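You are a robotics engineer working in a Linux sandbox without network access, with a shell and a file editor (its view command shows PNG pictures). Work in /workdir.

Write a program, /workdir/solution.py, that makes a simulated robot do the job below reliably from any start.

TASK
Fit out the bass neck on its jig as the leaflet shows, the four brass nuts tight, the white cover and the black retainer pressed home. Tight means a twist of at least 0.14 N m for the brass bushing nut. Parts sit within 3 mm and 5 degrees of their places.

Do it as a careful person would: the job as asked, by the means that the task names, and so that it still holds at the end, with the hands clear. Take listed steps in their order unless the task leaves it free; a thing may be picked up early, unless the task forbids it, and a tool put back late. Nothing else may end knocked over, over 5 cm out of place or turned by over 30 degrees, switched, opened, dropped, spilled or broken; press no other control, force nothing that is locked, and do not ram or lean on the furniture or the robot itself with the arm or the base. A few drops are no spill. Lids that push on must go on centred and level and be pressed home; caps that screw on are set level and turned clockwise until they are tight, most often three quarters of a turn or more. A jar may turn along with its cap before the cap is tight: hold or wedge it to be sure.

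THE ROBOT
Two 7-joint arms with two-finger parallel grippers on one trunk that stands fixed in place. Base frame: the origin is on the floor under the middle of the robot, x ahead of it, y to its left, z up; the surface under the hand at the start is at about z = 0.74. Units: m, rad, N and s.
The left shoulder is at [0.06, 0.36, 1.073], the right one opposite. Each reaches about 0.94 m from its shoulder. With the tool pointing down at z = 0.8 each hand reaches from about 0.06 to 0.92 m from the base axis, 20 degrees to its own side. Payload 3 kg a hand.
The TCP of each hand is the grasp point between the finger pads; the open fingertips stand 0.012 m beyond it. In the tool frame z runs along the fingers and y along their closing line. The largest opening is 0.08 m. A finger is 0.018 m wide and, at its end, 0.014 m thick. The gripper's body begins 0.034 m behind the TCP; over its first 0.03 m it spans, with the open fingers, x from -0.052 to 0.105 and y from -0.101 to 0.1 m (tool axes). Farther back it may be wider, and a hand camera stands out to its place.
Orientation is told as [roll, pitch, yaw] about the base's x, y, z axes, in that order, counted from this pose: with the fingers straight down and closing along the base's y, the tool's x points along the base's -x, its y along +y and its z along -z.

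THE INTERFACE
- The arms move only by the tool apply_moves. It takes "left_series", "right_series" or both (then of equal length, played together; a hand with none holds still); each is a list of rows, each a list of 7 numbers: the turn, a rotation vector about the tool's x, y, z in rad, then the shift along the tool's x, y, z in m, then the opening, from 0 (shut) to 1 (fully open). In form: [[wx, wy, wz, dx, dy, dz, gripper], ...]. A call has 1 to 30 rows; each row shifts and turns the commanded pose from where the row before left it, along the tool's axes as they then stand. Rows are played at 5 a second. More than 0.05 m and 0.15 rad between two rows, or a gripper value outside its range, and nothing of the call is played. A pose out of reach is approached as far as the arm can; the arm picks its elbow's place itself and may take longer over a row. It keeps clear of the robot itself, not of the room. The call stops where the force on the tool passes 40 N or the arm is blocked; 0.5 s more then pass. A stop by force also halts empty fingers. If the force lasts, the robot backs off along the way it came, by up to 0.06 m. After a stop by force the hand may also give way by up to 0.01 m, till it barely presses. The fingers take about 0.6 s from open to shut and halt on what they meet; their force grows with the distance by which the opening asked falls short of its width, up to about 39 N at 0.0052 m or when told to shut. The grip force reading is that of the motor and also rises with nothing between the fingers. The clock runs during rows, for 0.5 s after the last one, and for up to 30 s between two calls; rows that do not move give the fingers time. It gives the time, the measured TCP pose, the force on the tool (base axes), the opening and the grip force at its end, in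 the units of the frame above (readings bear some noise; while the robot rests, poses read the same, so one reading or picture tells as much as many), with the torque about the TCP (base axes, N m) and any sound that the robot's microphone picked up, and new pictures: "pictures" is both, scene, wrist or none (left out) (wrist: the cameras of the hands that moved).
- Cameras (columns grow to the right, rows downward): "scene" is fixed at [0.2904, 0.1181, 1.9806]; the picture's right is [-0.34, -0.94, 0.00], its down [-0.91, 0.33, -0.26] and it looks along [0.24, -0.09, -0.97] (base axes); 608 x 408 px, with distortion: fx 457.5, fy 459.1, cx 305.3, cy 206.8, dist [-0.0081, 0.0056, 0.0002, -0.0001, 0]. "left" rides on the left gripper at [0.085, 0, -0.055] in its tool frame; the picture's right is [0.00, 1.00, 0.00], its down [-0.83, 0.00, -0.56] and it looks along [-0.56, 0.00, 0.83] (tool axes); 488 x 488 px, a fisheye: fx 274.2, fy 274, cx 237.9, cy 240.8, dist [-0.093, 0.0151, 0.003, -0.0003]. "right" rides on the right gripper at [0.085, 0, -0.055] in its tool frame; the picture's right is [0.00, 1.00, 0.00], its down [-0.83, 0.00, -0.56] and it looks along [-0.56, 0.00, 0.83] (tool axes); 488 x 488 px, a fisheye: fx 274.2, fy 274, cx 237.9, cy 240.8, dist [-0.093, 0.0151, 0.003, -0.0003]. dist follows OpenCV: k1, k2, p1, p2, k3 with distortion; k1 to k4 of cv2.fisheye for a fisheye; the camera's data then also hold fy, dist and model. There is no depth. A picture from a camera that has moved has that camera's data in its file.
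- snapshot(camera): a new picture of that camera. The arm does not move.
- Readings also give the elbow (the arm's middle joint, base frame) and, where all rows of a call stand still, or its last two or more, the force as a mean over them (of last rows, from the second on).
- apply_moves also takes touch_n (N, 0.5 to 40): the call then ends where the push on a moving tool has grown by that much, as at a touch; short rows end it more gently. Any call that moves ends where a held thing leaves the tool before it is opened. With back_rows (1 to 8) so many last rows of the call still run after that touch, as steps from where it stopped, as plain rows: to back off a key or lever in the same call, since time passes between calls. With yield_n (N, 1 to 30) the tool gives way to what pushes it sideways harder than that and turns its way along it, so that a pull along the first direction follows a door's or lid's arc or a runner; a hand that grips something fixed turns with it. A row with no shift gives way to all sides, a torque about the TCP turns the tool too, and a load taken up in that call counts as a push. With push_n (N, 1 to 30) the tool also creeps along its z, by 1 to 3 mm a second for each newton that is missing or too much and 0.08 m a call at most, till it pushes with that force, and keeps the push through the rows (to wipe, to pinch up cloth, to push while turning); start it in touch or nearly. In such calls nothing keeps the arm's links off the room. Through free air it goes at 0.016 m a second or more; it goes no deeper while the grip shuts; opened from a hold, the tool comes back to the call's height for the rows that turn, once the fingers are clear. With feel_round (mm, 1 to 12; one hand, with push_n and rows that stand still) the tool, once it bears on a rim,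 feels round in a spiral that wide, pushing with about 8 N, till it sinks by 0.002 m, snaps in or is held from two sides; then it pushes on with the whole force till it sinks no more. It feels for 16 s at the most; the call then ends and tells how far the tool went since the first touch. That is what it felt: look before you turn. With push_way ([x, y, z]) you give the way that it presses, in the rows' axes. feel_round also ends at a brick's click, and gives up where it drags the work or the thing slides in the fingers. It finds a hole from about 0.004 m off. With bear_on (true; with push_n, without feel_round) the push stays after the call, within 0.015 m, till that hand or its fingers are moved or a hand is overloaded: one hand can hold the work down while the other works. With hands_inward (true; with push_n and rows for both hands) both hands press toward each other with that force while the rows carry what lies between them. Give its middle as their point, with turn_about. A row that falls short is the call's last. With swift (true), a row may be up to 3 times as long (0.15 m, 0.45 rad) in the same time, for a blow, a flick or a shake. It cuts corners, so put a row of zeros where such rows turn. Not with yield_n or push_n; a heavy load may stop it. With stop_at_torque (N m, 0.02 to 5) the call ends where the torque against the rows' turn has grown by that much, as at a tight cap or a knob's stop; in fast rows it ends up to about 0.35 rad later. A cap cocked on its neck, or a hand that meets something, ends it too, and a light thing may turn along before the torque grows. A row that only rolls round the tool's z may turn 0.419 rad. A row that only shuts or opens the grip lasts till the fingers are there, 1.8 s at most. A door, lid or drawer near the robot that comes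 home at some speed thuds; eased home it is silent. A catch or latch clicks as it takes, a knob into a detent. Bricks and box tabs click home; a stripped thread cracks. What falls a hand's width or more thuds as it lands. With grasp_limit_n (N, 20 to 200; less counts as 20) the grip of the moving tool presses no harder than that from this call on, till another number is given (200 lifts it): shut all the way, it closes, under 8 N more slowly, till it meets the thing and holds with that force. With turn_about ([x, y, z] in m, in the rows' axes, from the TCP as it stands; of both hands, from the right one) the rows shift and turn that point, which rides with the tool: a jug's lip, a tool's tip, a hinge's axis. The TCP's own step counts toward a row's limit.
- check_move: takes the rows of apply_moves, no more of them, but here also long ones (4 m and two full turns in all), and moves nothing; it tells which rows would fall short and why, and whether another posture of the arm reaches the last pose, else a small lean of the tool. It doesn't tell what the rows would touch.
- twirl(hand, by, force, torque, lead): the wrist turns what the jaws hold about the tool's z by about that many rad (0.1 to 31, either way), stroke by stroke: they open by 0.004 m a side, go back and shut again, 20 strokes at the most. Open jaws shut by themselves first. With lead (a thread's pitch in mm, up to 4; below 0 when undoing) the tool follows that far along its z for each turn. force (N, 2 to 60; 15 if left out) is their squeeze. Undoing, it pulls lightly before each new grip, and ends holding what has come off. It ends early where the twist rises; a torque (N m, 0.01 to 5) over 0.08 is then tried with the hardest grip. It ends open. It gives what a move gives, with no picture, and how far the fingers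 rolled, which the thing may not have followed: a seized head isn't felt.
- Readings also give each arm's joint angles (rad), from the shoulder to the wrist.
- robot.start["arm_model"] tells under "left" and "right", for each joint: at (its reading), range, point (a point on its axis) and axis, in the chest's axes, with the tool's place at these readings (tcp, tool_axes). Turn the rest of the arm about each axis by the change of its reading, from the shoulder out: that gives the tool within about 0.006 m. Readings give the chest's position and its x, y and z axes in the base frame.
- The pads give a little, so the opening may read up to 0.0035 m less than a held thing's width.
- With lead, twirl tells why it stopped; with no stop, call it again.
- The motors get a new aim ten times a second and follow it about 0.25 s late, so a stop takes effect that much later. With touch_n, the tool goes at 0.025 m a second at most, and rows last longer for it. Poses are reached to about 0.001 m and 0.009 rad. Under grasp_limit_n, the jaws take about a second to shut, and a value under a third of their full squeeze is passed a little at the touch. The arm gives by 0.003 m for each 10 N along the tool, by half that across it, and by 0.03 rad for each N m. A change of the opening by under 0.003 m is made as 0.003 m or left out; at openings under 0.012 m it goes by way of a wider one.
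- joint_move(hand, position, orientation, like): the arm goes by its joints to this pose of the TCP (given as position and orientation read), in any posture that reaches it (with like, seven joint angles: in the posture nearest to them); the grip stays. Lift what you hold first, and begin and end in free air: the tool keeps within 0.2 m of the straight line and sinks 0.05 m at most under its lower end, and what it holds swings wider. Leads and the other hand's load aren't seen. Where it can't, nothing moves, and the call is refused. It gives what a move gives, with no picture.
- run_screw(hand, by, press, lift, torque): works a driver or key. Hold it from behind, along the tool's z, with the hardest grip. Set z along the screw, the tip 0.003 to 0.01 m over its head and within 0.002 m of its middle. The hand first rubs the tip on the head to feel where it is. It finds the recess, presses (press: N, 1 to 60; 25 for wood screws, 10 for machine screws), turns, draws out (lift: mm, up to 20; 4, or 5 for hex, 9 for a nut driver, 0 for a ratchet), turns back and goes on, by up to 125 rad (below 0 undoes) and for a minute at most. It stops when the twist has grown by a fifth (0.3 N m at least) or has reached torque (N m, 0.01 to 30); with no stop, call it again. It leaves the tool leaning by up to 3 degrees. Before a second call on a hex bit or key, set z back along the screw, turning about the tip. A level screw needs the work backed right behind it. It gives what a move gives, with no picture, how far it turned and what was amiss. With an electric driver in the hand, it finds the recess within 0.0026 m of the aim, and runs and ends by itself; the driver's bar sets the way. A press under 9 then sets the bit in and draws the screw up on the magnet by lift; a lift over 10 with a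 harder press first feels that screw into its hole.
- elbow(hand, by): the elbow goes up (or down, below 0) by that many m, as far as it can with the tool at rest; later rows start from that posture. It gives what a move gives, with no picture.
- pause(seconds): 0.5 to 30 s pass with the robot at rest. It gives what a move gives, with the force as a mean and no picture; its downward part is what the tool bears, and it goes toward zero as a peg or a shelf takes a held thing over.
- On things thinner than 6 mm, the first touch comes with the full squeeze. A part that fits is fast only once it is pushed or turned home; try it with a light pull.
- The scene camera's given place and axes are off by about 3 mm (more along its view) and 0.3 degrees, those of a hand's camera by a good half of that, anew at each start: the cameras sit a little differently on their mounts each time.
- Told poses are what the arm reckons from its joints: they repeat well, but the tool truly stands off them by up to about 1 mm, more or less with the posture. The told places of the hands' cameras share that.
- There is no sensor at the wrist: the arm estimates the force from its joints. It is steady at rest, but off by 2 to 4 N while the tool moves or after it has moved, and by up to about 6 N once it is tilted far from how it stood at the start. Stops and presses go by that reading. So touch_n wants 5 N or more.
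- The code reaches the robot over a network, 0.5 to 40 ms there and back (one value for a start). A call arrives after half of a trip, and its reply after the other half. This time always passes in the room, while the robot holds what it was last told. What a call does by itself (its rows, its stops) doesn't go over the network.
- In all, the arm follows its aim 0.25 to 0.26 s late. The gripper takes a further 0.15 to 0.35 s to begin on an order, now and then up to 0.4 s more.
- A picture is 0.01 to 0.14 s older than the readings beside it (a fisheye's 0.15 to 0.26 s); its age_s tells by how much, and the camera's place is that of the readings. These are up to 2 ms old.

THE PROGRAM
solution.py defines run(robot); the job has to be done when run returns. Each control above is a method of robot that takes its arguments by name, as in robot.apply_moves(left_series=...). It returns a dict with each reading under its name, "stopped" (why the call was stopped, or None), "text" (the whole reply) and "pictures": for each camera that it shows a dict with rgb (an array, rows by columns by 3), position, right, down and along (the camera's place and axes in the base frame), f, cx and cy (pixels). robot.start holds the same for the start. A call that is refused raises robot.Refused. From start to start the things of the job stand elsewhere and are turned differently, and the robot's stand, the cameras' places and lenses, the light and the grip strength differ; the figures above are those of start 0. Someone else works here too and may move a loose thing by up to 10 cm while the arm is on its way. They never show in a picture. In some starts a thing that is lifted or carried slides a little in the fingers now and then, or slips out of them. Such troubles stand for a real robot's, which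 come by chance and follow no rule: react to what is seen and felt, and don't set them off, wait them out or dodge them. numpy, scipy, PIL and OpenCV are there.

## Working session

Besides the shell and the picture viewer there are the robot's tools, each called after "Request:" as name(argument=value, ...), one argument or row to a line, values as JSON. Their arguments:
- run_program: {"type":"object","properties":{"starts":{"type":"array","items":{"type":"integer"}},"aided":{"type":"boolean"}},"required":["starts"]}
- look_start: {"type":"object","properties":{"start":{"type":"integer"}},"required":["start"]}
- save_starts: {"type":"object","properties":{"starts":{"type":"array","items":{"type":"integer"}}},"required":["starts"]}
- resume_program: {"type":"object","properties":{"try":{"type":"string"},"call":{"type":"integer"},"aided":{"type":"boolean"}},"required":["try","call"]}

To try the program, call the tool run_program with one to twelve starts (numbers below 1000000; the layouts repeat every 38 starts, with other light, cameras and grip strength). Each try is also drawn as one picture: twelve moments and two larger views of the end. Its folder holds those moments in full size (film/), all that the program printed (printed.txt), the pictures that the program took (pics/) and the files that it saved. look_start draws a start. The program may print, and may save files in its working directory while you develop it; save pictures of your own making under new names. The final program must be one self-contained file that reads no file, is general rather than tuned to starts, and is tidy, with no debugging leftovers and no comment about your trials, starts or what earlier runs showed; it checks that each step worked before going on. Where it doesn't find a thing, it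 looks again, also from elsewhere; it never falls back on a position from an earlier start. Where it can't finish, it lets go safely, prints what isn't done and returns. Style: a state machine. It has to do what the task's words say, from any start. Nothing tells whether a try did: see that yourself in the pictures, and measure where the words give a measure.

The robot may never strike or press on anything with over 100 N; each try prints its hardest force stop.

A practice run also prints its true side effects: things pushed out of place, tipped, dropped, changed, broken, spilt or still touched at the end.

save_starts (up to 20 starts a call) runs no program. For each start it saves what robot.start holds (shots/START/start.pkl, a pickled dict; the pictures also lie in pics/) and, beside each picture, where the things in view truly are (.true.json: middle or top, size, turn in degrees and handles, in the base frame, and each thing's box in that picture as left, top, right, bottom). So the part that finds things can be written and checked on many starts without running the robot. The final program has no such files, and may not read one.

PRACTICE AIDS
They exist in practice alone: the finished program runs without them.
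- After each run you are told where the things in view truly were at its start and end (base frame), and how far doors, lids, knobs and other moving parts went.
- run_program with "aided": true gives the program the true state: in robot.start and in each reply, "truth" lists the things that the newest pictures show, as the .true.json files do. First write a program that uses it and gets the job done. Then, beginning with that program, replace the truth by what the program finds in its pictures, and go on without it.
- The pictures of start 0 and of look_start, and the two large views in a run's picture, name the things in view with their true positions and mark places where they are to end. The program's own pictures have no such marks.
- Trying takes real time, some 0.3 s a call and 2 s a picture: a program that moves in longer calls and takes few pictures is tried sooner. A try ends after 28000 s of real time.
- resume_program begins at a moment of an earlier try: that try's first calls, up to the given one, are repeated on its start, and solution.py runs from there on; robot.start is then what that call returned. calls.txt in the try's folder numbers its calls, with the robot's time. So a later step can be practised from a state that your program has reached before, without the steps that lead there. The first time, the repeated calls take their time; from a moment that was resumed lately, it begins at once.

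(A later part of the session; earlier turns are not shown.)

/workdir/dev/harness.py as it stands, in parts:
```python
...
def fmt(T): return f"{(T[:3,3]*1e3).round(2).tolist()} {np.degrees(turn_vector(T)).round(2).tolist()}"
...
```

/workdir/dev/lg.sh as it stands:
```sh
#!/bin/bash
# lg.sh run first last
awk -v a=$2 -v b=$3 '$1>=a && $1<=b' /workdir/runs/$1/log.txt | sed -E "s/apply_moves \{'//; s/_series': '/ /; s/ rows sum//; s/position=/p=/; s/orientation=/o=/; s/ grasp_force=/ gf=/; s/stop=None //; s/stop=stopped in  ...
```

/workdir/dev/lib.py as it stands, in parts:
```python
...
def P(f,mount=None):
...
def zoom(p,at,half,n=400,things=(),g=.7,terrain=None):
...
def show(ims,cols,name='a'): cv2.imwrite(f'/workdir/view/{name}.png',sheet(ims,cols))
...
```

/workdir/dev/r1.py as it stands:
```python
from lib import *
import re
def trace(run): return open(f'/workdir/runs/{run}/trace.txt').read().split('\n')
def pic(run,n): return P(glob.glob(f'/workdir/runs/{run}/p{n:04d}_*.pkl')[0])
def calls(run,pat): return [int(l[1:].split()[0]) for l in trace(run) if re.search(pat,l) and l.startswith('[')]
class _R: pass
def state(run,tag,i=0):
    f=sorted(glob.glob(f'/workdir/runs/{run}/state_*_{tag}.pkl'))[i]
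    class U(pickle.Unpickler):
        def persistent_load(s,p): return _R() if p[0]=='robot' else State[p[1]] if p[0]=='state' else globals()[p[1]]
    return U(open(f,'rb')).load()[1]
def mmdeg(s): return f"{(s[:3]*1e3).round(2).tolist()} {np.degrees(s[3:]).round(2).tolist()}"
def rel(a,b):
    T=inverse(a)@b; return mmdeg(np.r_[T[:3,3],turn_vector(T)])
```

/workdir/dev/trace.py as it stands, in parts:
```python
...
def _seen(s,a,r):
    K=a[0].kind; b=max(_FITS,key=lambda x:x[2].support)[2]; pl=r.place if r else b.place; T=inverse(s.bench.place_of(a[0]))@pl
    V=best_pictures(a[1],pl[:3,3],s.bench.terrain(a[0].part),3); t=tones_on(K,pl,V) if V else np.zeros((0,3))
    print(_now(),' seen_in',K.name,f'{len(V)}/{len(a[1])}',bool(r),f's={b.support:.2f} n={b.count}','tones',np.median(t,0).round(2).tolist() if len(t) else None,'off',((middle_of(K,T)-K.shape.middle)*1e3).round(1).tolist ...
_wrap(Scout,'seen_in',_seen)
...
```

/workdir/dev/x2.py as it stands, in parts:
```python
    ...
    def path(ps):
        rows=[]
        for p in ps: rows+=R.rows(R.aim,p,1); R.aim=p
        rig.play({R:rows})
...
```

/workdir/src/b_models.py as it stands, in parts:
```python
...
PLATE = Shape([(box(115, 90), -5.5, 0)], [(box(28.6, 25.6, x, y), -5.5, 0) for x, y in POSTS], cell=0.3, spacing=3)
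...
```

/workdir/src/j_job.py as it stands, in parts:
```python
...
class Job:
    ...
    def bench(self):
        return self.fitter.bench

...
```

```bash
cd /workdir && grep -vE "sure|grasp" runs/020_start20/trace.txt | cut -c1-200 | sed -n 1,75p
```

```text
[37 t=73]  found in 29s [('mach', [543.0, -384.0, 767.0], np.float64(0.67), 0), ('mach', [454.0, -297.0, 767.0], np.float64(0.67), 0), ('mach', [763.0, -111.0, 767.0], np.float64(0.61), 0), ('mach', [
[41 t=109]  examine machine head [742.55, -99.99, 739.89] [-0.0, 0.0, -28.84] -> ['[742.63, -100.19, 739.92] [-0.0, 0.0, -28.75]']
[45 t=116]  examine machine head [565.93, -141.69, 739.86] [-0.0, -0.0, 65.1] -> ['[565.66, -141.89, 739.8] [-0.0, 0.0, 64.84]']
[51 t=126]  examine bone nut [499.96, -219.37, 739.9] [-0.0, -0.0, 40.74] -> ['[499.78, -219.26, 740.09] [-0.0, -0.0, 40.59]']
[55 t=133]  examine retainer [669.36, -178.22, 761.32] [146.54, -1.14, 1.05] -> ['[669.46, -178.15, 762.3] [147.37, -0.79, 0.66]']
[56 t=134] STATE CLEAR real 264
[56 t=134] DRAG cover right 0.7 lean 11 by [ 21. -12.   0.]
[63 t=145]  push 5 {} went [20.1, -13.1, -3.4] z 759.8 F [-0.8, -1.0, 0.6] []
[69 t=157]  examine cover [757.67, -44.05, 739.99] [-0.0, -0.0, 118.18] -> ['[738.5, -33.02, 740.16] [18.52, 30.85, 115.78]']
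[69 t=157] MOVE brass nut [705.0, -237.0, 752.0] spot right>right cost 1.1 lean 0,0 w21 p1.1
[77 t=171]  inhand [-1.2, 0.2, -0.4] [-0.1, -0.2, 11.8] s=0.92/0.66 n=81  0.0182
[86 t=185]  examine brass nut [441.2, -395.61, 740.24] [0.08, -0.19, 29.8] -> ['[441.18, -395.0, 740.05] [-0.0, -0.0, 30.76]']
[86 t=185] MOVE machine head [763.0, -111.0, 767.0] spot right>right cost 0.1 lean 0,0 w14 p0.0
[94 t=201]  inhand [0.6, -0.1, 0.1] [0.3, 0.3, 0.3] s=0.56/0.56 n=88  0.0131
[103 t=214]  examine machine head [507.98, -486.34, 740.17] [0.04, 0.22, 0.14] -> ['[508.27, -485.8, 739.74] [-0.0, 0.0, 0.25]']
[103 t=214] DRAG cover right 0.6 lean 0 by [ 17. -17.   0.]
[108 t=227]  push 5 {} went [16.2, -16.7, -0.3] z 765.3 F [-3.4, 0.0, 5.0] []
[115 t=243]  examine cover [754.38, -49.62, 740.23] [18.21, 31.21, 115.47] -> ['[749.67, -40.22, 740.3] [17.85, 32.35, 119.37]']
[115 t=243] MOVE cover [752.0, -39.0, 745.0] spot right>right cost 1.6 lean 0,30 w40 p0.6
[123 t=259]  inhand [-0.5, 0.3, -0.2] [-3.6, 0.4, -4.9] s=0.59/0.56 n=128  0.0391
[134 t=274]  examine cover [696.74, -471.08, 740.59] [0.27, -0.27, -150.31] -> ['[696.33, -470.78, 739.85] [-0.0, 0.0, -156.33]']
[135 t=277] STATE MACHINE_HEADS real 505
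[135 t=277] MOVE machine head [543.0, -384.0, 767.0] seat right>right cost 0.0 lean 0,0 w14 p0.0
[143 t=288]  inhand [-0.1, 0.1, 0.0] [0.2, 0.7, -0.4] s=0.59/0.59 n=147  0.013
[145 t=291]  insert True off [-0.09, -0.84, 0.11] [-0.12, 0.17, 0.04]
[148 t=294]  seen_in machine head 1/1 True s=0.64 n=213 tones [0.4300000071525574, 0.12999999523162842, 0.029999999329447746] off [-0.2, -0.4, -0.0]  TRUE [0.712, -0.11, 0.797] -91.0 0
[148 t=294] MOVE machine head [454.0, -297.0, 767.0] seat right>right cost 0.1 lean 0,0 w14 p0.0
[156 t=307]  inhand [-0.4, 0.3, -0.3] [0.5, 0.6, 0.3] s=0.56/0.56 n=173  0.013
[160 t=313]  insert True off [-0.56, -0.3, 0.02] [-0.01, -0.02, 0.09]
[163 t=317]  seen_in machine head 1/1 True s=0.62 n=213 tones [0.46000000834465027, 0.12999999523162842, 0.029999999329447746] off [0.1, 0.4, -0.1]  TRUE [0.619, -0.11, 0.797] 91.0 0
[163 t=317] MOVE machine head [575.0, -121.0, 767.0] seat right>right cost 0.1 lean 0,0 w14 p0.0
[171 t=329]  inhand [-0.1, 0.7, -0.0] [-0.9, 0.1, -1.5] s=0.60/0.60 n=85  0.013
[177 t=338]  insert True off [-0.33, 0.14, 0.45] [-0.17, 0.17, 0.02]
[180 t=341]  seen_in machine head 1/1 True s=0.61 n=166 tones [0.49000000953674316, 0.11999999731779099, 0.029999999329447746] off [-1.1, -0.5, 0.3]  TRUE [0.712, -0.045, 0.797] -91.0 0
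[180 t=341] MOVE machine head [531.0, -486.0, 766.0] seat right>right cost 0.1 lean 0,0 w14 p0.0
[188 t=356]  inhand [-0.0, 0.4, 0.0] [-0.1, 0.7, -0.2] s=0.55/0.55 n=82  0.0131
[194 t=365]  insert True off [-0.11, -0.37, 0.27] [-0.2, 0.06, 0.21]
[197 t=368]  seen_in machine head 1/1 True s=0.59 n=187 tones [0.3199999928474426, 0.14000000059604645, 0.03999999910593033] off [0.2, 0.4, 0.4]  TRUE [0.618, -0.045, 0.797] 90.0 0
[203 t=378]  seen_in machine head 3/3 True s=0.58 n=635 tones [0.4000000059604645, 0.11999999731779099, 0.029999999329447746] off [0.1, -0.3, -0.5]  TRUE [0.712, -0.11, 0.797] -91.0 0
[203 t=378]  seen_in machine head 3/3 False s=0.40 n=653 tones [0.33000001311302185, 0.11999999731779099, 0.029999999329447746] off [-0.2, -0.2, 1.6] 
[207 t=387]  seen_in machine head 2/2 False s=0.34 n=423 tones [0.36000001430511475, 0.11999999731779099, 0.03999999910593033] off [0.4, 0.1, -0.3] 
MACHINE_HEADS: the machine head does not lie in its seat as it should
[208 t=388] STATE RECOVER real 689
[215 t=402]  seen_in machine head 3/3 False s=0.37 n=653 tones [0.3499999940395355, 0.12999999523162842, 0.03999999910593033] off [0.2, -0.8, 1.5] 
[215 t=402]  found in 8s []
[215 t=402]  search_near [ 0.64  -0.108  0.77 ] missing {'machine head': 1}
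[216 t=411] STATE MACHINE_HEADS real 727
[222 t=422]  seen_in machine head 3/3 False s=0.38 n=661 tones [0.46000000834465027, 0.10999999940395355, 0.029999999329447746] off [-0.1, 0.3, 0.4] 
[222 t=422]  found in 8s []
[222 t=422]  search_near [ 0.617 -0.043  0.797] missing {'machine head': 1}
[228 t=443]  seen_in machine head 3/3 True s=0.44 n=659 tones [0.46000000834465027, 0.09000000357627869, 0.029999999329447746] off [-0.4, 0.3, 0.5]  TRUE [0.623, -0.109, 0.805] 90.0 14
[228 t=443]  found in 0s []
[228 t=443]  search_near [0.534 0.005 0.776] missing {}
[234 t=454]  seen_in machine head 3/3 True s=0.62 n=635 tones [0.3799999952316284, 0.11999999731779099, 0.03999999910593033] off [-0.2, -0.2, -0.4]  TRUE [0.712, -0.11, 0.797] -91.0 0
[234 t=454]  seen_in machine head 3/3 False s=0.37 n=688 tones [0.3499999940395355, 0.12999999523162842, 0.029999999329447746] off [-0.4, -0.7, 2.7] 
[238 t=463]  seen_in machine head 2/2 False s=0.35 n=422 tones [0.3400000035762787, 0.11999999731779099, 0.029999999329447746] off [-0.4, 0.1, 0.5] 
MACHINE_HEADS: the machine head does not lie in its seat as it should
[239 t=464] STATE RECOVER real 819
[246 t=477]  seen_in machine head 3/3 False s=0.36 n=654 tones [0.33000001311302185, 0.12999999523162842, 0.03999999910593033] off [0.2, -0.6, 1.5] 
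[246 t=477]  found in 7s []
[246 t=477]  search_near [ 0.64  -0.108  0.77 ] missing {'machine head': 1}
[247 t=486] STATE MACHINE_HEADS real 858
[253 t=497]  seen_in machine head 3/3 False s=0.38 n=662 tones [0.4399999976158142, 0.10999999940395355, 0.029999999329447746] off [-0.3, 0.2, 0.1] 
[253 t=497]  found in 8s []
[253 t=497]  search_near [ 0.617 -0.043  0.797] missing {'machine head': 1}
[259 t=520]  seen_in machine head 3/3 True s=0.44 n=659 tones [0.5199999809265137, 0.09000000357627869, 0.029999999329447746] off [-0.3, 0.5, -0.0]  TRUE [0.623, -0.109, 0.805] 90.0 14
[259 t=520]  found in 0s []
[259 t=520]  search_near [0.534 0.005 0.776] missing {}
[265 t=532]  seen_in machine head 3/3 True s=0.61 n=635 tones [0.3499999940395355, 0.11999999731779099, 0.03999999910593033] off [-0.2, 0.1, -0.4]  TRUE [0.712, -0.11, 0.797] -91.0 0
[265 t=532]  seen_in machine head 3/3 False s=0.40 n=734 tones [0.3499999940395355, 0.12999999523162842, 0.029999999329447746] off [0.0, -1.4, 2.9] 
[269 t=540]  seen_in machine head 2/2 False s=0.32 n=423 tones [0.3199999928474426, 0.11999999731779099, 0.029999999329447746] off [0.4, -0.5, -0.3] 
MACHINE_HEADS: the machine head does not lie in its seat as it should
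[270 t=541] STATE RECOVER real 947
[277 t=555]  seen_in machine head 3/3 False s=0.35 n=654 tones [0.4000000059604645, 0.12999999523162842, 0.029999999329447746] off [0.2, -0.6, 1.1] 
[277 t=555]  found in 7s []
```

```bash
cd /workdir/dev && ./lg.sh 020_start20 186 199 200 | sed -E 's/ j=.*//; s/T=\[[^]]*\]//' ; python3 - <<'E'
from r1 import *
run='020_start20'; ims=[]
for n in (163,180,188,197,199,203):
    p=pic(run,n); print(n,[(t['centre'],t['tilt']) for t in p.truth if t['name']=='machine head' and abs(t['centre'][0]-.62)<.02 and abs(t['centre'][1]+.11)<.02])
    ims.append(zoom(p,[.65,-.08,.795],.085,440))
show(ims,3)
E
```

```text
186 t=349.3 right 2 [0.0 0.0 0.0 -0.0 0.0 -0.015] g=0.000'} -> p=[0.5087 -0.485 0.7833] o=[0.0 -0.004 -0.531] F=[-1.3 0.6 -0.9]  w=0.0131 gf=37.9
187 t=355.5 right 28 [-0.0022 0.0029 -3.1465 -0.2797 0.089 -0.057] g=0.000'} -> p=[0.6415 -0.043 0.8423] o=[-0.004 0.007 2.611] F=[-0.5 -0.2 -0.2]  w=0.0131 gf=38.1
188 t=356.2 right 1 [0.0 0.0 0.0 0.0 0.0 0.0] g=0.000'} -> p=[0.6414 -0.0435 0.8413] o=[0.002 -0.002 2.62] F=[-0.2 0.6 -1.3]  w=0.0131 gf=38.2
189 t=358.1 right 3 [0.0007 -0.0144 0.0022 -0.0003 -0.0001 0.0317] g=0.000'} -> p=[0.6408 -0.0434 0.8094] o=[-0.004 -0.012 2.61] F=[-0.4 -0.1 0.2]  w=0.0131 gf=38.7
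190 t=359.5 right 4 [-0.001 0.0004 -0.0009 -0.0001 -0.0001 -0.0002] g=0.000'} -> p=[0.6405 -0.0433 0.8102] o=[-0.004 -0.012 2.61] F=[0.0 0.9 0.2]  w=0.0131 gf=38.1
191 t=360.8 right 4 [-0.001 0.0004 -0.0009 0.0 -0.0002 0.0001] g=0.000'} -> p=[0.6412 -0.0429 0.8102] o=[-0.004 -0.012 2.61] F=[-1.1 0.5 0.4]  w=0.0131 gf=38.2
192 t=362.1 right 4 [-0.001 0.0004 -0.0009 -0.0001 0.0001 0.0001] g=0.000'} -> p=[0.6405 -0.0432 0.8102] o=[0.002 -0.01 2.616] F=[-1.2 0.6 0.4]  w=0.0131 gf=37.8
193 t=363.5 right 4 [0.0015 -0.0004 0.0015 0.0001 -0.0001 0.0001] g=0.000'} -> p=[0.6407 -0.0432 0.8098] o=[0.002 -0.01 2.616] F=[-0.6 -0.3 -0.8]  w=0.0131 gf=37.9
194 t=364.9 right 3 [0.0 0.0 0.0 0.0001 -0.0 0.0121] g=0.000' 'touch_n': 7} -> STOP3 the force on the tool ch p=[0.6407 -0.0433 0.7992] o=[0.002 -0.01 2.616] F=[-0.2 -0.6 0.8]  w=0.
195 t=366.1 right 1 [0.0 0.0 0.0 0.0 0.0 0.0] g=0.246'} -> p=[0.6405 -0.0429 0.7992] o=[0.002 -0.01 2.616] F=[-0.3 0.8 -0.2]  w=0.0202 gf=0.0
196 t=367.4 right 4 [0.0 0.0 -0.0 -0.0003 0.0001 -0.045] g=0.246'} -> p=[0.6405 -0.0427 0.8443] o=[0.002 -0.009 2.616] F=[-0.6 -1.4 -0.4]  w=0.0202 gf=0.0
197 t=368.1 right 1 [0.0 0.0 0.0 0.0 0.0 0.0] g=0.246'} -> p=[0.6405 -0.0427 0.8442] o=[0.002 -0.01 2.616] F=[-0.8 -1.6 -0.2]  w=0.0202 gf=0.2
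198 t=369.8 right 2 [0.0017 0.1106 -0.0013 0.0344 0.0164 -0.0318] g=1.000'} -> p=[0.6614 -0.0742 0.8766] o=[0.0 0.096 2.616] F=[-0.6 -0.8 1.0]  w=0.0799 gf=0.1
199 t=370.5 right 1 [0.0 0.0 0.0 0.0 0.0 0.0] g=1.000'} -> p=[0.6615 -0.0742 0.8767] o=[0.0 0.096 2.616] F=[-0.8 -0.8 1.1]  w=0.0799 gf=0.1
163 [([0.619, -0.11, 0.797], 0)]
180 [([0.623, -0.109, 0.805], 14)]
188 [([0.623, -0.109, 0.805], 14)]
197 [([0.623, -0.109, 0.805], 14)]
199 [([0.623, -0.109, 0.805], 14)]
203 [([0.623, -0.109, 0.805], 14)]
```

View /workdir/view/a.png

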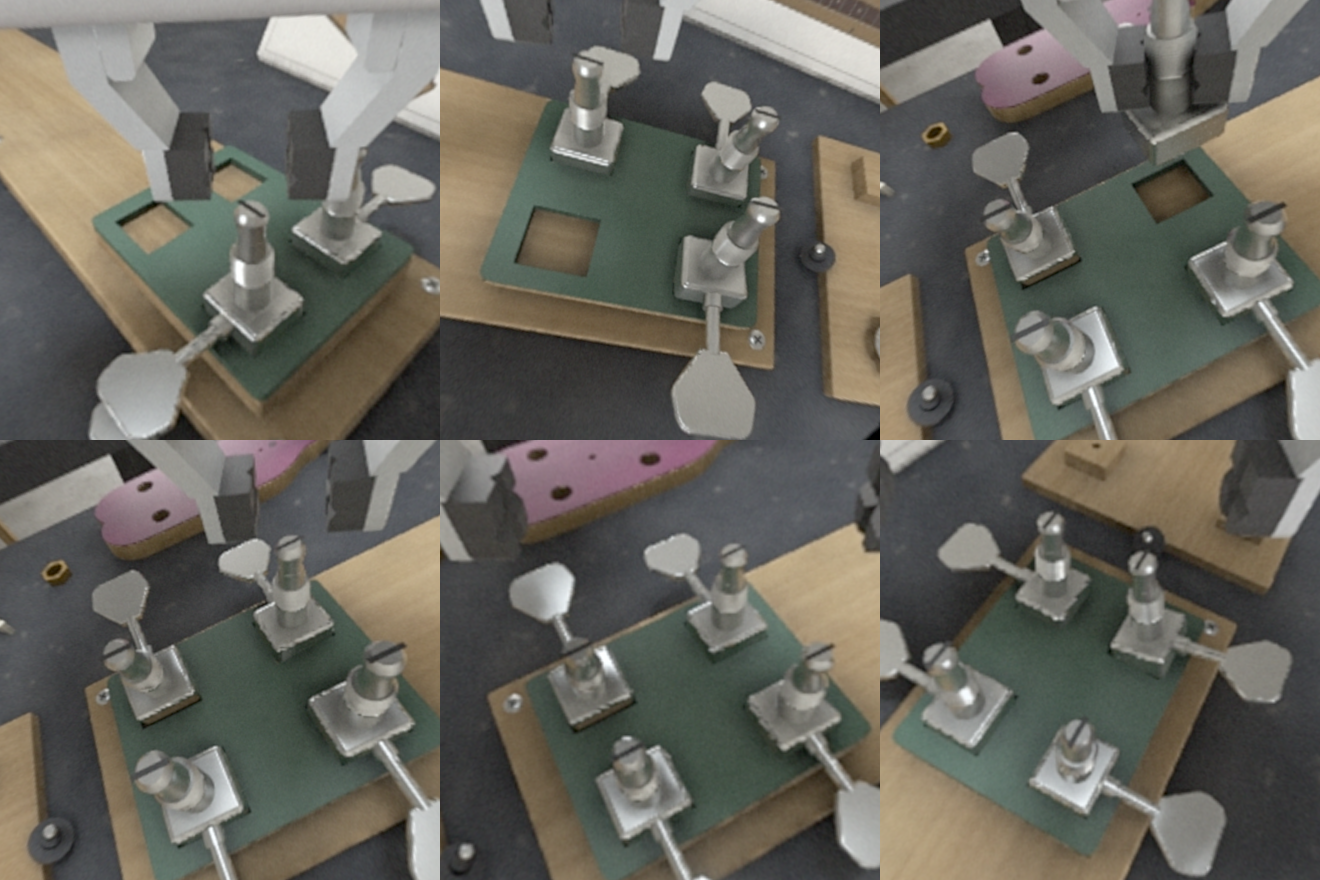

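```bash
cd /workdir && cat > dev/tt.sh <<'E'
#!/bin/bash
# tt.sh run first last [exclude-regex] : compact trace
awk -v a=$2 -v b=$3 '{ if (match($0,/^\[[0-9]+/)) n=substr($0,2,RLENGTH-1)+0; if (n>=a && n<=b) print }' /workdir/runs/$1/trace.txt | grep -vE "${4:-XXXX}" | sed -E 's/np.float64\(([^)]*)\)/\1/g; s/([0-9]\.[0-9]{2})[0-9]{5,}/\1/g; s/\.0([],])/\1/g; s/, / /g; s/machine head/MH/g; s/ t=[0-9]+//; s/brass nut/nut/g; s/stopped in row [0-9]+ \([a-z]+ hand\): //; s/  +/ /g' | cut -c1-${5:-170}
E
chmod +x dev/tt.sh; sed -i 's/np.median(t,0).round(2).tolist()/np.median(t,0).astype(float).round(2).tolist()/' dev/trace.py; dev/tt.sh 020_start24 0 420 "sure|grasp|inhand.*  0"
```

```text
[37] found in 48s [('mach' [545 -181 767] 0.66 0) ('mach' [467 -179 767] 0.6 0) ('mach' [608 -432 767] 0.57 0) ('mach' [579 -296 767] 0.54 0) ('cove' [991 -232 750] 0.6 3
[41] examine MH [468.65 -155.94 740.05] [-0 0 -94.21] -> ['[467.17 -156.45 740] [-0 0 -90.94]']
[45] examine MH [585.29 -426.64 739.83] [-0 0 -12.67] -> ['[585.11 -426.35 740.01] [-0 -0 -12.62]']
[49] examine MH [574.39 -318.02 739.95] [-0 -0 77.55] -> ['[574.91 -318.49 740.03] [-0 -0 76.7]']
[53] examine cover [993.24 -230.66 745.93] [39.89 0.96 -107.87] -> []
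[59] examine bone nut [804.39 -47.93 740] [-0 -0 108.77] -> ['[804.24 -47.75 740.05] [-0 -0 108.86]']
[63] examine nut [838.57 3.16 740] [-0 -0 38.18] -> ['[837.27 5.19 740.01] [-0 -0 39.11]']
[67] examine nut [796.61 -168.02 748.06] [-0 -0 40.55] -> ['[795.33 -165.95 747.9] [-0 -0 39.12]']
[72] examine nut [588.98 -375.32 739.99] [-0 -0 35.49] -> ['[595.81 -371.48 739.89] [-0 -0 40.78]']
[76] examine washer [672.5 -129.85 755.95] [-0 -0 0] -> ['[678.46 -130.35 755.96] [-0 0 -0]']
[80] examine washer [672.8 -285.94 755.99] [-0 -0 -0] -> ['[676.44 -287.01 755.95] [-0 -0 -0]']
[84] examine washer [672.53 -182.06 755.98] [-0 0 -0] -> ['[678.39 -182.31 756.05] [-0 0 0]']
[89] examine retainer [818.02 111.11 759.52] [180 0 0] -> ['[810.48 107.58 759.61] [180 0 -0]']
[89] found in 28s [('cove' [708 -357 745] 0.53 0)]
[94] examine cover [708.45 -356.91 740.07] [-0 -0 139.39] -> ['[703.9 -360.78 740.07] [-0 -0 140.68]']
[95] STATE CLEAR real 471
[95] MOVE bone nut [804 -48 746] spot right>right cost 1.3 lean 10,10 w40 p0.5
[103] inhand [-0 -0 3.4] [-1.6 0.1 -4.6] s=0.44/0.31 n=92 SLID 0.0391
[114] examine bone nut [488.77 101.93 739.73] [0.05 -0.14 -179.91] -> ['[486.88 92.32 750.94] [179.98 -2.75 -0]']
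[114] MOVE nut [837 5 744] spot right>right cost 3.7 lean 30,30 w19 p0.3
[124] inhand [0.1 -0.1 -2.6] [-0 0 0.1] s=0.55/0.48 n=89 SLID 0.0183
[134] examine nut [489.27 162.12 742.06] [-0.12 -0.25 -60.04] -> ['[492.15 161.09 740] [-0 -0 55.19]']
[135] STATE MACHINE_HEADS real 585
[135] MOVE MH [545 -181 767] seat right>right cost 0.0 lean 0,0 w14 p0.0
[149] push 8 {'feel_round': 3} went [2 -2.4 -4.9] z 799.8 F [-3.2 -0.4 0.8] ['it sank and bears again or is held from two sides; the com']
[149] insert True off [2.57 -1.37 0.8] [1.57 -0.34 -1.33]
[152] seen_in MH 1/1 False s=0.55 n=209 tones [0.31 0.05 0.02] off [3.7 -2.3 0.1] 
[156] seen_in MH 2/2 True s=0.46 n=433 tones [0.31 0.02 0.02] off [0.1 1.5 -1.8] TRUE [0.762 -0.01 0.797] -90.0 0
[156] MOVE MH [467 -179 767] seat right>right cost 0.1 lean 0,0 w14 p0.0
MACHINE_HEADS: the fingers did not shut on the MH as they should
[163] STATE RECOVER real 667
[170] seen_in MH 3/3 False s=0.39 n=629 tones [0.36 0.07 0.15] off [-0.8 0.7 1] 
[170] found in 5s [('mach' [533 -162 767] 0.48 0)]
[174] examine MH [533.56 -139.09 739.91] [-0 0 -90.45] -> ['[533.75 -135.51 739.98] [-0 0 -91.17]']
[174] search_near [ 0.467 -0.179 0.767] missing {}
[175] STATE MACHINE_HEADS real 710
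[175] MOVE MH [608 -431 767] seat right>right cost 0.1 lean 0,0 w14 p0.0
[184] inhand [-2.2 -1.4 4.2] [-0.2 0.6 6.8] s=0.48/0.40 n=125 SLID 0.0133
[188] insert True off [0.35 0.52 1.8] [0.01 -0.05 0.14]
[191] seen_in MH 1/1 True s=0.52 n=208 tones [0.31 0.05 0.02] off [-0.4 -0.2 -0.1] TRUE [0.666 -0.015 0.803] 93.0 0
[191] MOVE MH [580 -296 767] seat right>right cost 0.4 lean 5,5 w14 p0.0
[199] inhand [-1 1.9 1.9] [-1.1 -0.3 -5.9] s=0.49/0.42 n=96 SLID 0.0133
[203] push 8 {'feel_round': 3} went [2.6 1.3 -5.4] z 798.7 F [-2.4 0.4 2.3] ['it sank and bears again or is held from two sides; the com']
[203] insert True off [2.44 2 -1.28] [0.37 -0.63 0.24]
[206] seen_in MH 1/1 True s=0.50 n=202 tones [0.34 0.03 0.03] off [0.8 -0.9 -0.3] TRUE [0.762 0.055 0.797] -90.0 0
[206] MOVE MH [533 -159 767] seat right>right cost 0.1 lean 0,0 w14 p0.0
[214] inhand [-0.8 2.1 9.6] [-0.9 0.8 6.5] s=0.42/0.33 n=204 SLID 0.013
[216] insert True off [-0.19 0.25 -0.91] [0.09 0.04 -0.23]
[219] seen_in MH 1/1 False s=0.39 n=210 tones [0.37 0.03 0.01] off [0.4 -0.2 0.1] 
[223] seen_in MH 2/2 True s=0.44 n=421 tones [0.18 0.05 0.02] off [-0.5 0.2 0.1] TRUE [0.665 0.05 0.803] 92.0 0
[229] seen_in MH 3/3 True s=0.47 n=619 tones [0.20 0.03 0.02] off [1.5 1.8 -4.1] TRUE [0.762 -0.01 0.797] -90.0 0
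[229] seen_in MH 3/3 True s=0.42 n=628 tones [0.15 0.05 0.02] off [0.1 0.6 -1.1] TRUE [0.666 -0.015 0.803] 93.0 0
[229] seen_in MH 3/3 False s=0.44 n=633 tones [0.18 0.03 0.03] off [1.4 -1.3 0.3] 
[234] seen_in MH 2/2 True s=0.42 n=418 tones [0.25 0.03 0.03] off [0.1 0.5 -1.9] TRUE [0.762 0.055 0.797] -90.0 0
[234] seen_in MH 3/3 True s=0.46 n=630 tones [0.33 0.05 0.02] off [-0.3 -0.4 -0.7] TRUE [0.665 0.05 0.803] 92.0 0
[235] STATE NECK real 910
[235] MOVE neck [567 292 755] seat left>left cost 0.9 lean 0,0 w48 p0.0
[239] neck [3.3 -2.11 -1.55] [-0.38 0.08 -0.02] s=0.70 n=694 to goal [-128.32 -22.44 -44.11] [-0.49 -0.14 2.51]
[247] neck [3.4 -0.04 -4.81] [-0.48 0.42 -0.08] s=0.70 n=759 to goal [2.49 -0.65 60.6] [-0.51 0.45 -0.19]
[249] neck [0.53 -0.36 -0.77] [0.22 -0.13 -0.27] s=0.69 n=657 to goal [-0.36 0.6 46.76] [-0.13 -0.19 -0.34]
[251] neck [-0.95 -0.55 3.41] [2.2 1.56 -0.25] s=0.43 n=677 to goal [-2.72 0.28 30.67] [2.47 1.55 -0.6]
[253] neck [-1.48 0.16 12.08] [-3.96 -0.95 0.13] s=0.57 n=683 to goal [-0.15 0.23 45.33] [-3.2 -1.3 0.03]
[256] neck [-2.6 0.97 4.9] [-1.85 0.54 -0.84] s=0.36 n=723 to goal [-0.15 0.23 45.33] [-3.2 -1.3 0.03]
[256] neck end [-2.6 0.97 4.9] [-1.85 0.54 -0.84] s=0.36 n=723 to goal [-0.15 0.23 45.33] [-3.2 -1.3 0.03]
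NECK: the neck is not where it should be
[257] STATE RECOVER real 975
[268] STATE NECK real 1004
[268] MOVE neck [687 232 798] seat left>left cost 0.9 lean 2,0 w48 p0.0
[271] neck [4.29 -0.55 0.11] [-0.03 -0.41 -0.3] s=0.70 n=805 to goal [-24.82 -81.3 -9.27] [1.82 -0.22 -1.08]
[279] neck [5.49 0.18 4.24] [-0.94 0.45 -0.13] s=0.71 n=680 to goal [7.06 1.02 59.92] [-0.96 0.37 0.16]
[281] neck [0.1 0.07 1.2] [-0.01 -0.01 0.01] s=0.72 n=710 to goal [-0.63 0.84 46.03] [0.12 0.07 -0.07]
[283] neck [1.46 -0.47 7.85] [0.37 -0.77 0.53] s=0.48 n=726 to goal [0.32 0.46 35.28] [0.49 -0.7 0.34]
[285] neck [-0.72 0.65 10.02] [-2.44 1.74 -0.08] s=0.57 n=711 to goal [-0.19 1.2 39.3] [-2.35 1.16 -0.01]
[288] neck [-0.23 -0.31 4.83] [-4.69 -3.61 0.81] s=0.42 n=747 to goal [3.72 -0.12 28.87] [-4.41 -4.33 1.17]
[290] neck [0.9 1.1 4.79] [-1.87 0.77 -0.71] s=0.62 n=734 to goal [3.08 1.9 16.2] [-2.1 1.56 -0.01]
[293] neck [2.26 -0.35 1.86] [0.22 0.75 0.54] s=0.66 n=726 to goal [2.89 1.3 15.16] [0.09 0.85 0.55]
[302] neck end [2.26 -0.35 1.86] [0.22 0.75 0.54] s=0.66 n=726 to goal [-0.57 1.7 -0.56] [-0.56 -0.5 -0.23]
[303] STATE WASHERS real 1099
[303] MOVE washer [672 -234 757] seat right>right cost 0.1 lean 0,1 w23 p0.0
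[311] inhand [-4.3 -0.1 -0] [0 -0.3 0] s=0.40/0.32 n=73 SLID 0.0217
[318] insert True off [0.31 0.64 -0.81] [0.44 -0.08 0.2]
[321] seen_in washer 1/1 True s=0.40 n=72 tones [0.11 0.15 -0.07] off [-0.6 -0.5 0.1] TRUE [0.735 -0.01 0.8] -21.0 0
[321] MOVE washer [676 -287 757] seat right>right cost 0.1 lean 0,1 w23 p0.0
[329] inhand [-2.3 0.2 -0] [-0 0 0] s=0.43/0.37 n=67 SLID 0.0203
[332] insert True off [0.04 -0.02 -0.78] [0.26 -0.08 0.44]
[335] seen_in washer 1/1 True s=0.44 n=56 tones [0.15 0.12 -0.02] off [0 -0.2 -0.1] TRUE [0.687 -0.011 0.8] -22.0 0
[335] MOVE washer [678 -182 757] seat right>right cost 2.8 lean 5,5 w23 p2.5
[343] inhand [-3.4 0.1 0] [0 0.2 0] s=0.41/0.31 n=67 SLID 0.0203
[352] push 6 {'feel_round': 2} went [-1.7 -0.1 -0.5] z 821.0 F [1.3 -4.3 7.4] []
[352] insert the washer has slipped out of the fingers off [0.91 -0.54 7.69] [0.16 -0.64 -0.26]
WASHERS: the washer has slipped out of the fingers
[353] STATE RECOVER real 1284
[360] seen_in washer 3/3 False s=0.36 n=217 tones [-0.03 0.18 -0.23] off [-0.1 -0.1 2.5] 
[360] found in 3s [('wash' [706 216 815] 0.55 40)]
[365] examine washer [706.23 215.43 814.05] [-39.87 -0.25 0.2] -> []
[365] found in 4s [('wash' [864 131 745] 0.44 38)]
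[370] examine washer [863.7 131.41 744.03] [-3.83 37.97 0.87] -> ['[864.06 119.16 755.8] [-2.42 39.54 1.29]']
[370] search_near [0.736 0.053 0.81 ] missing {}
[376] anchor [0.25 -1.21 0.69] [0.64 0.23 0.35] s=0.66 n=2455
[377] STATE WASHERS real 1376
[377] MOVE washer [678 -130 757] seat right>right cost 1.4 lean 20,20 w23 p0.3
WASHERS: the fingers did not shut on the washer as they should
[385] STATE RECOVER real 1398
[392] seen_in washer 2/3 False s=0.38 n=137 tones [0.23 0.18 -0.27] off [-0.7 1 1] 
[392] found in 4s [('bras' [800 -168 752] 0.5 0) ('wash' [773 24 806] 0.47 39)]
[396] examine nut [800.31 -167.6 748.02] [-0 -0 41.99] -> ['[800.43 -167.41 747.99] [-0 -0 42.08]']
[400] examine washer [773.46 23.98 804.99] [-34.47 -18.63 -0.51] -> []
[400] found in 2s [('wash' [668 -120 752] 0.47 19)]
[404] examine washer [668.02 -120.12 750.99] [-19.49 -0.4 0.2] -> []
[404] found in 3s [('wash' [668 -119 752] 0.46 17)]
[408] examine washer [668.27 -119.68 751.06] [-16.97 -2.11 -0.41] -> []
[408] search_near [ 0.678 -0.13 0.757] missing {'washer': 1}
[414] anchor [-0.89 2.29 -0.14] [-0 0.03 -0.62] s=0.46 n=2584
[415] STATE WASHERS real 1509
WASHERS: no grip serves for the part as it lies
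[416] STATE RECOVER real 1522
```

```bash
cd /workdir/dev && python3 - <<'E'
from r1 import *
for run in ('020_start24','020_start2','020_start10','020_start20'):
    J=state(run,'CLEAR'); print(run,fmt(J.bench.jig),[(h.side,fmt(h.mount),(h.offset*1e3).round(1)) for h in J.fitter.rig.hands])
run='020_start24'; J=state(run,'CLEAR')
fs=sorted(glob.glob(f'/workdir/runs/{run}/p*.pkl'))[:13]; print([os.path.basename(f) for f in fs])
V=[P(f) for f in fs]
ims=[]
for p in V[2:12]:
    p.place=p.told@(J.fitter.rig.left if p.side=='left' else J.fitter.rig.right).mount
    ims.append(zoom(p,J.bench.jig[:3,3],.085,300,[(PLATE,J.bench.jig)]))
show(ims,5)
E
```

```text
020_start24 [711.96, 19.62, 775.5] [0.0, 0.0, -89.98] [('right', '[-1.41, -2.28, -3.69] [0.0, -0.01, -0.03]', array([0., 0., 0.])), ('left', '[-0.72, 1.27, -0.57] [-0.05, -0.02, -0.01]', array([-2.7, -2.9,  0. ]))]
020_start2 [614.81, -27.01, 775.5] [0.0, 0.0, -89.98] [('right', '[-0.49, -0.01, 3.1] [-0.08, -0.01, -0.0]', array([0., 0., 0.])), ('left', '[-1.1, -0.2, 1.02] [-0.05, 0.06, 0.0]', array([-0.2,  0.1,  0. ]))]
020_start10 [664.88, 73.59, 775.5] [-0.0, -0.0, -90.06] [('right', '[0.63, -0.27, -1.59] [-0.04, -0.01, 0.03]', array([0., 0., 0.])), ('left', '[-0.83, 0.19, 0.79] [-0.03, 0.03, 0.0]', array([-0.1,  0.8,  0. ]))]
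020_start20 [663.81, -75.45, 775.5] [-0.0, -0.0, -90.03] [('right', '[-1.22, 0.89, -0.12] [0.01, -0.02, -0.0]', array([0., 0., 0.])), ('left', '[0.25, 0.25, -1.74] [-0.08, 0.1, -0.04]', array([-1.2,  1.7,  0. ]))]
['p0002_right.pkl', 'p0003_left.pkl', 'p0006_left.pkl', 'p0008_left.pkl', 'p0010_left.pkl', 'p0012_left.pkl', 'p0014_left.pkl', 'p0017_right.pkl', 'p0019_right.pkl', 'p0021_right.pkl', 'p0023_right.pkl', 'p0025_right.pkl', 'p0027_right.pkl']
```

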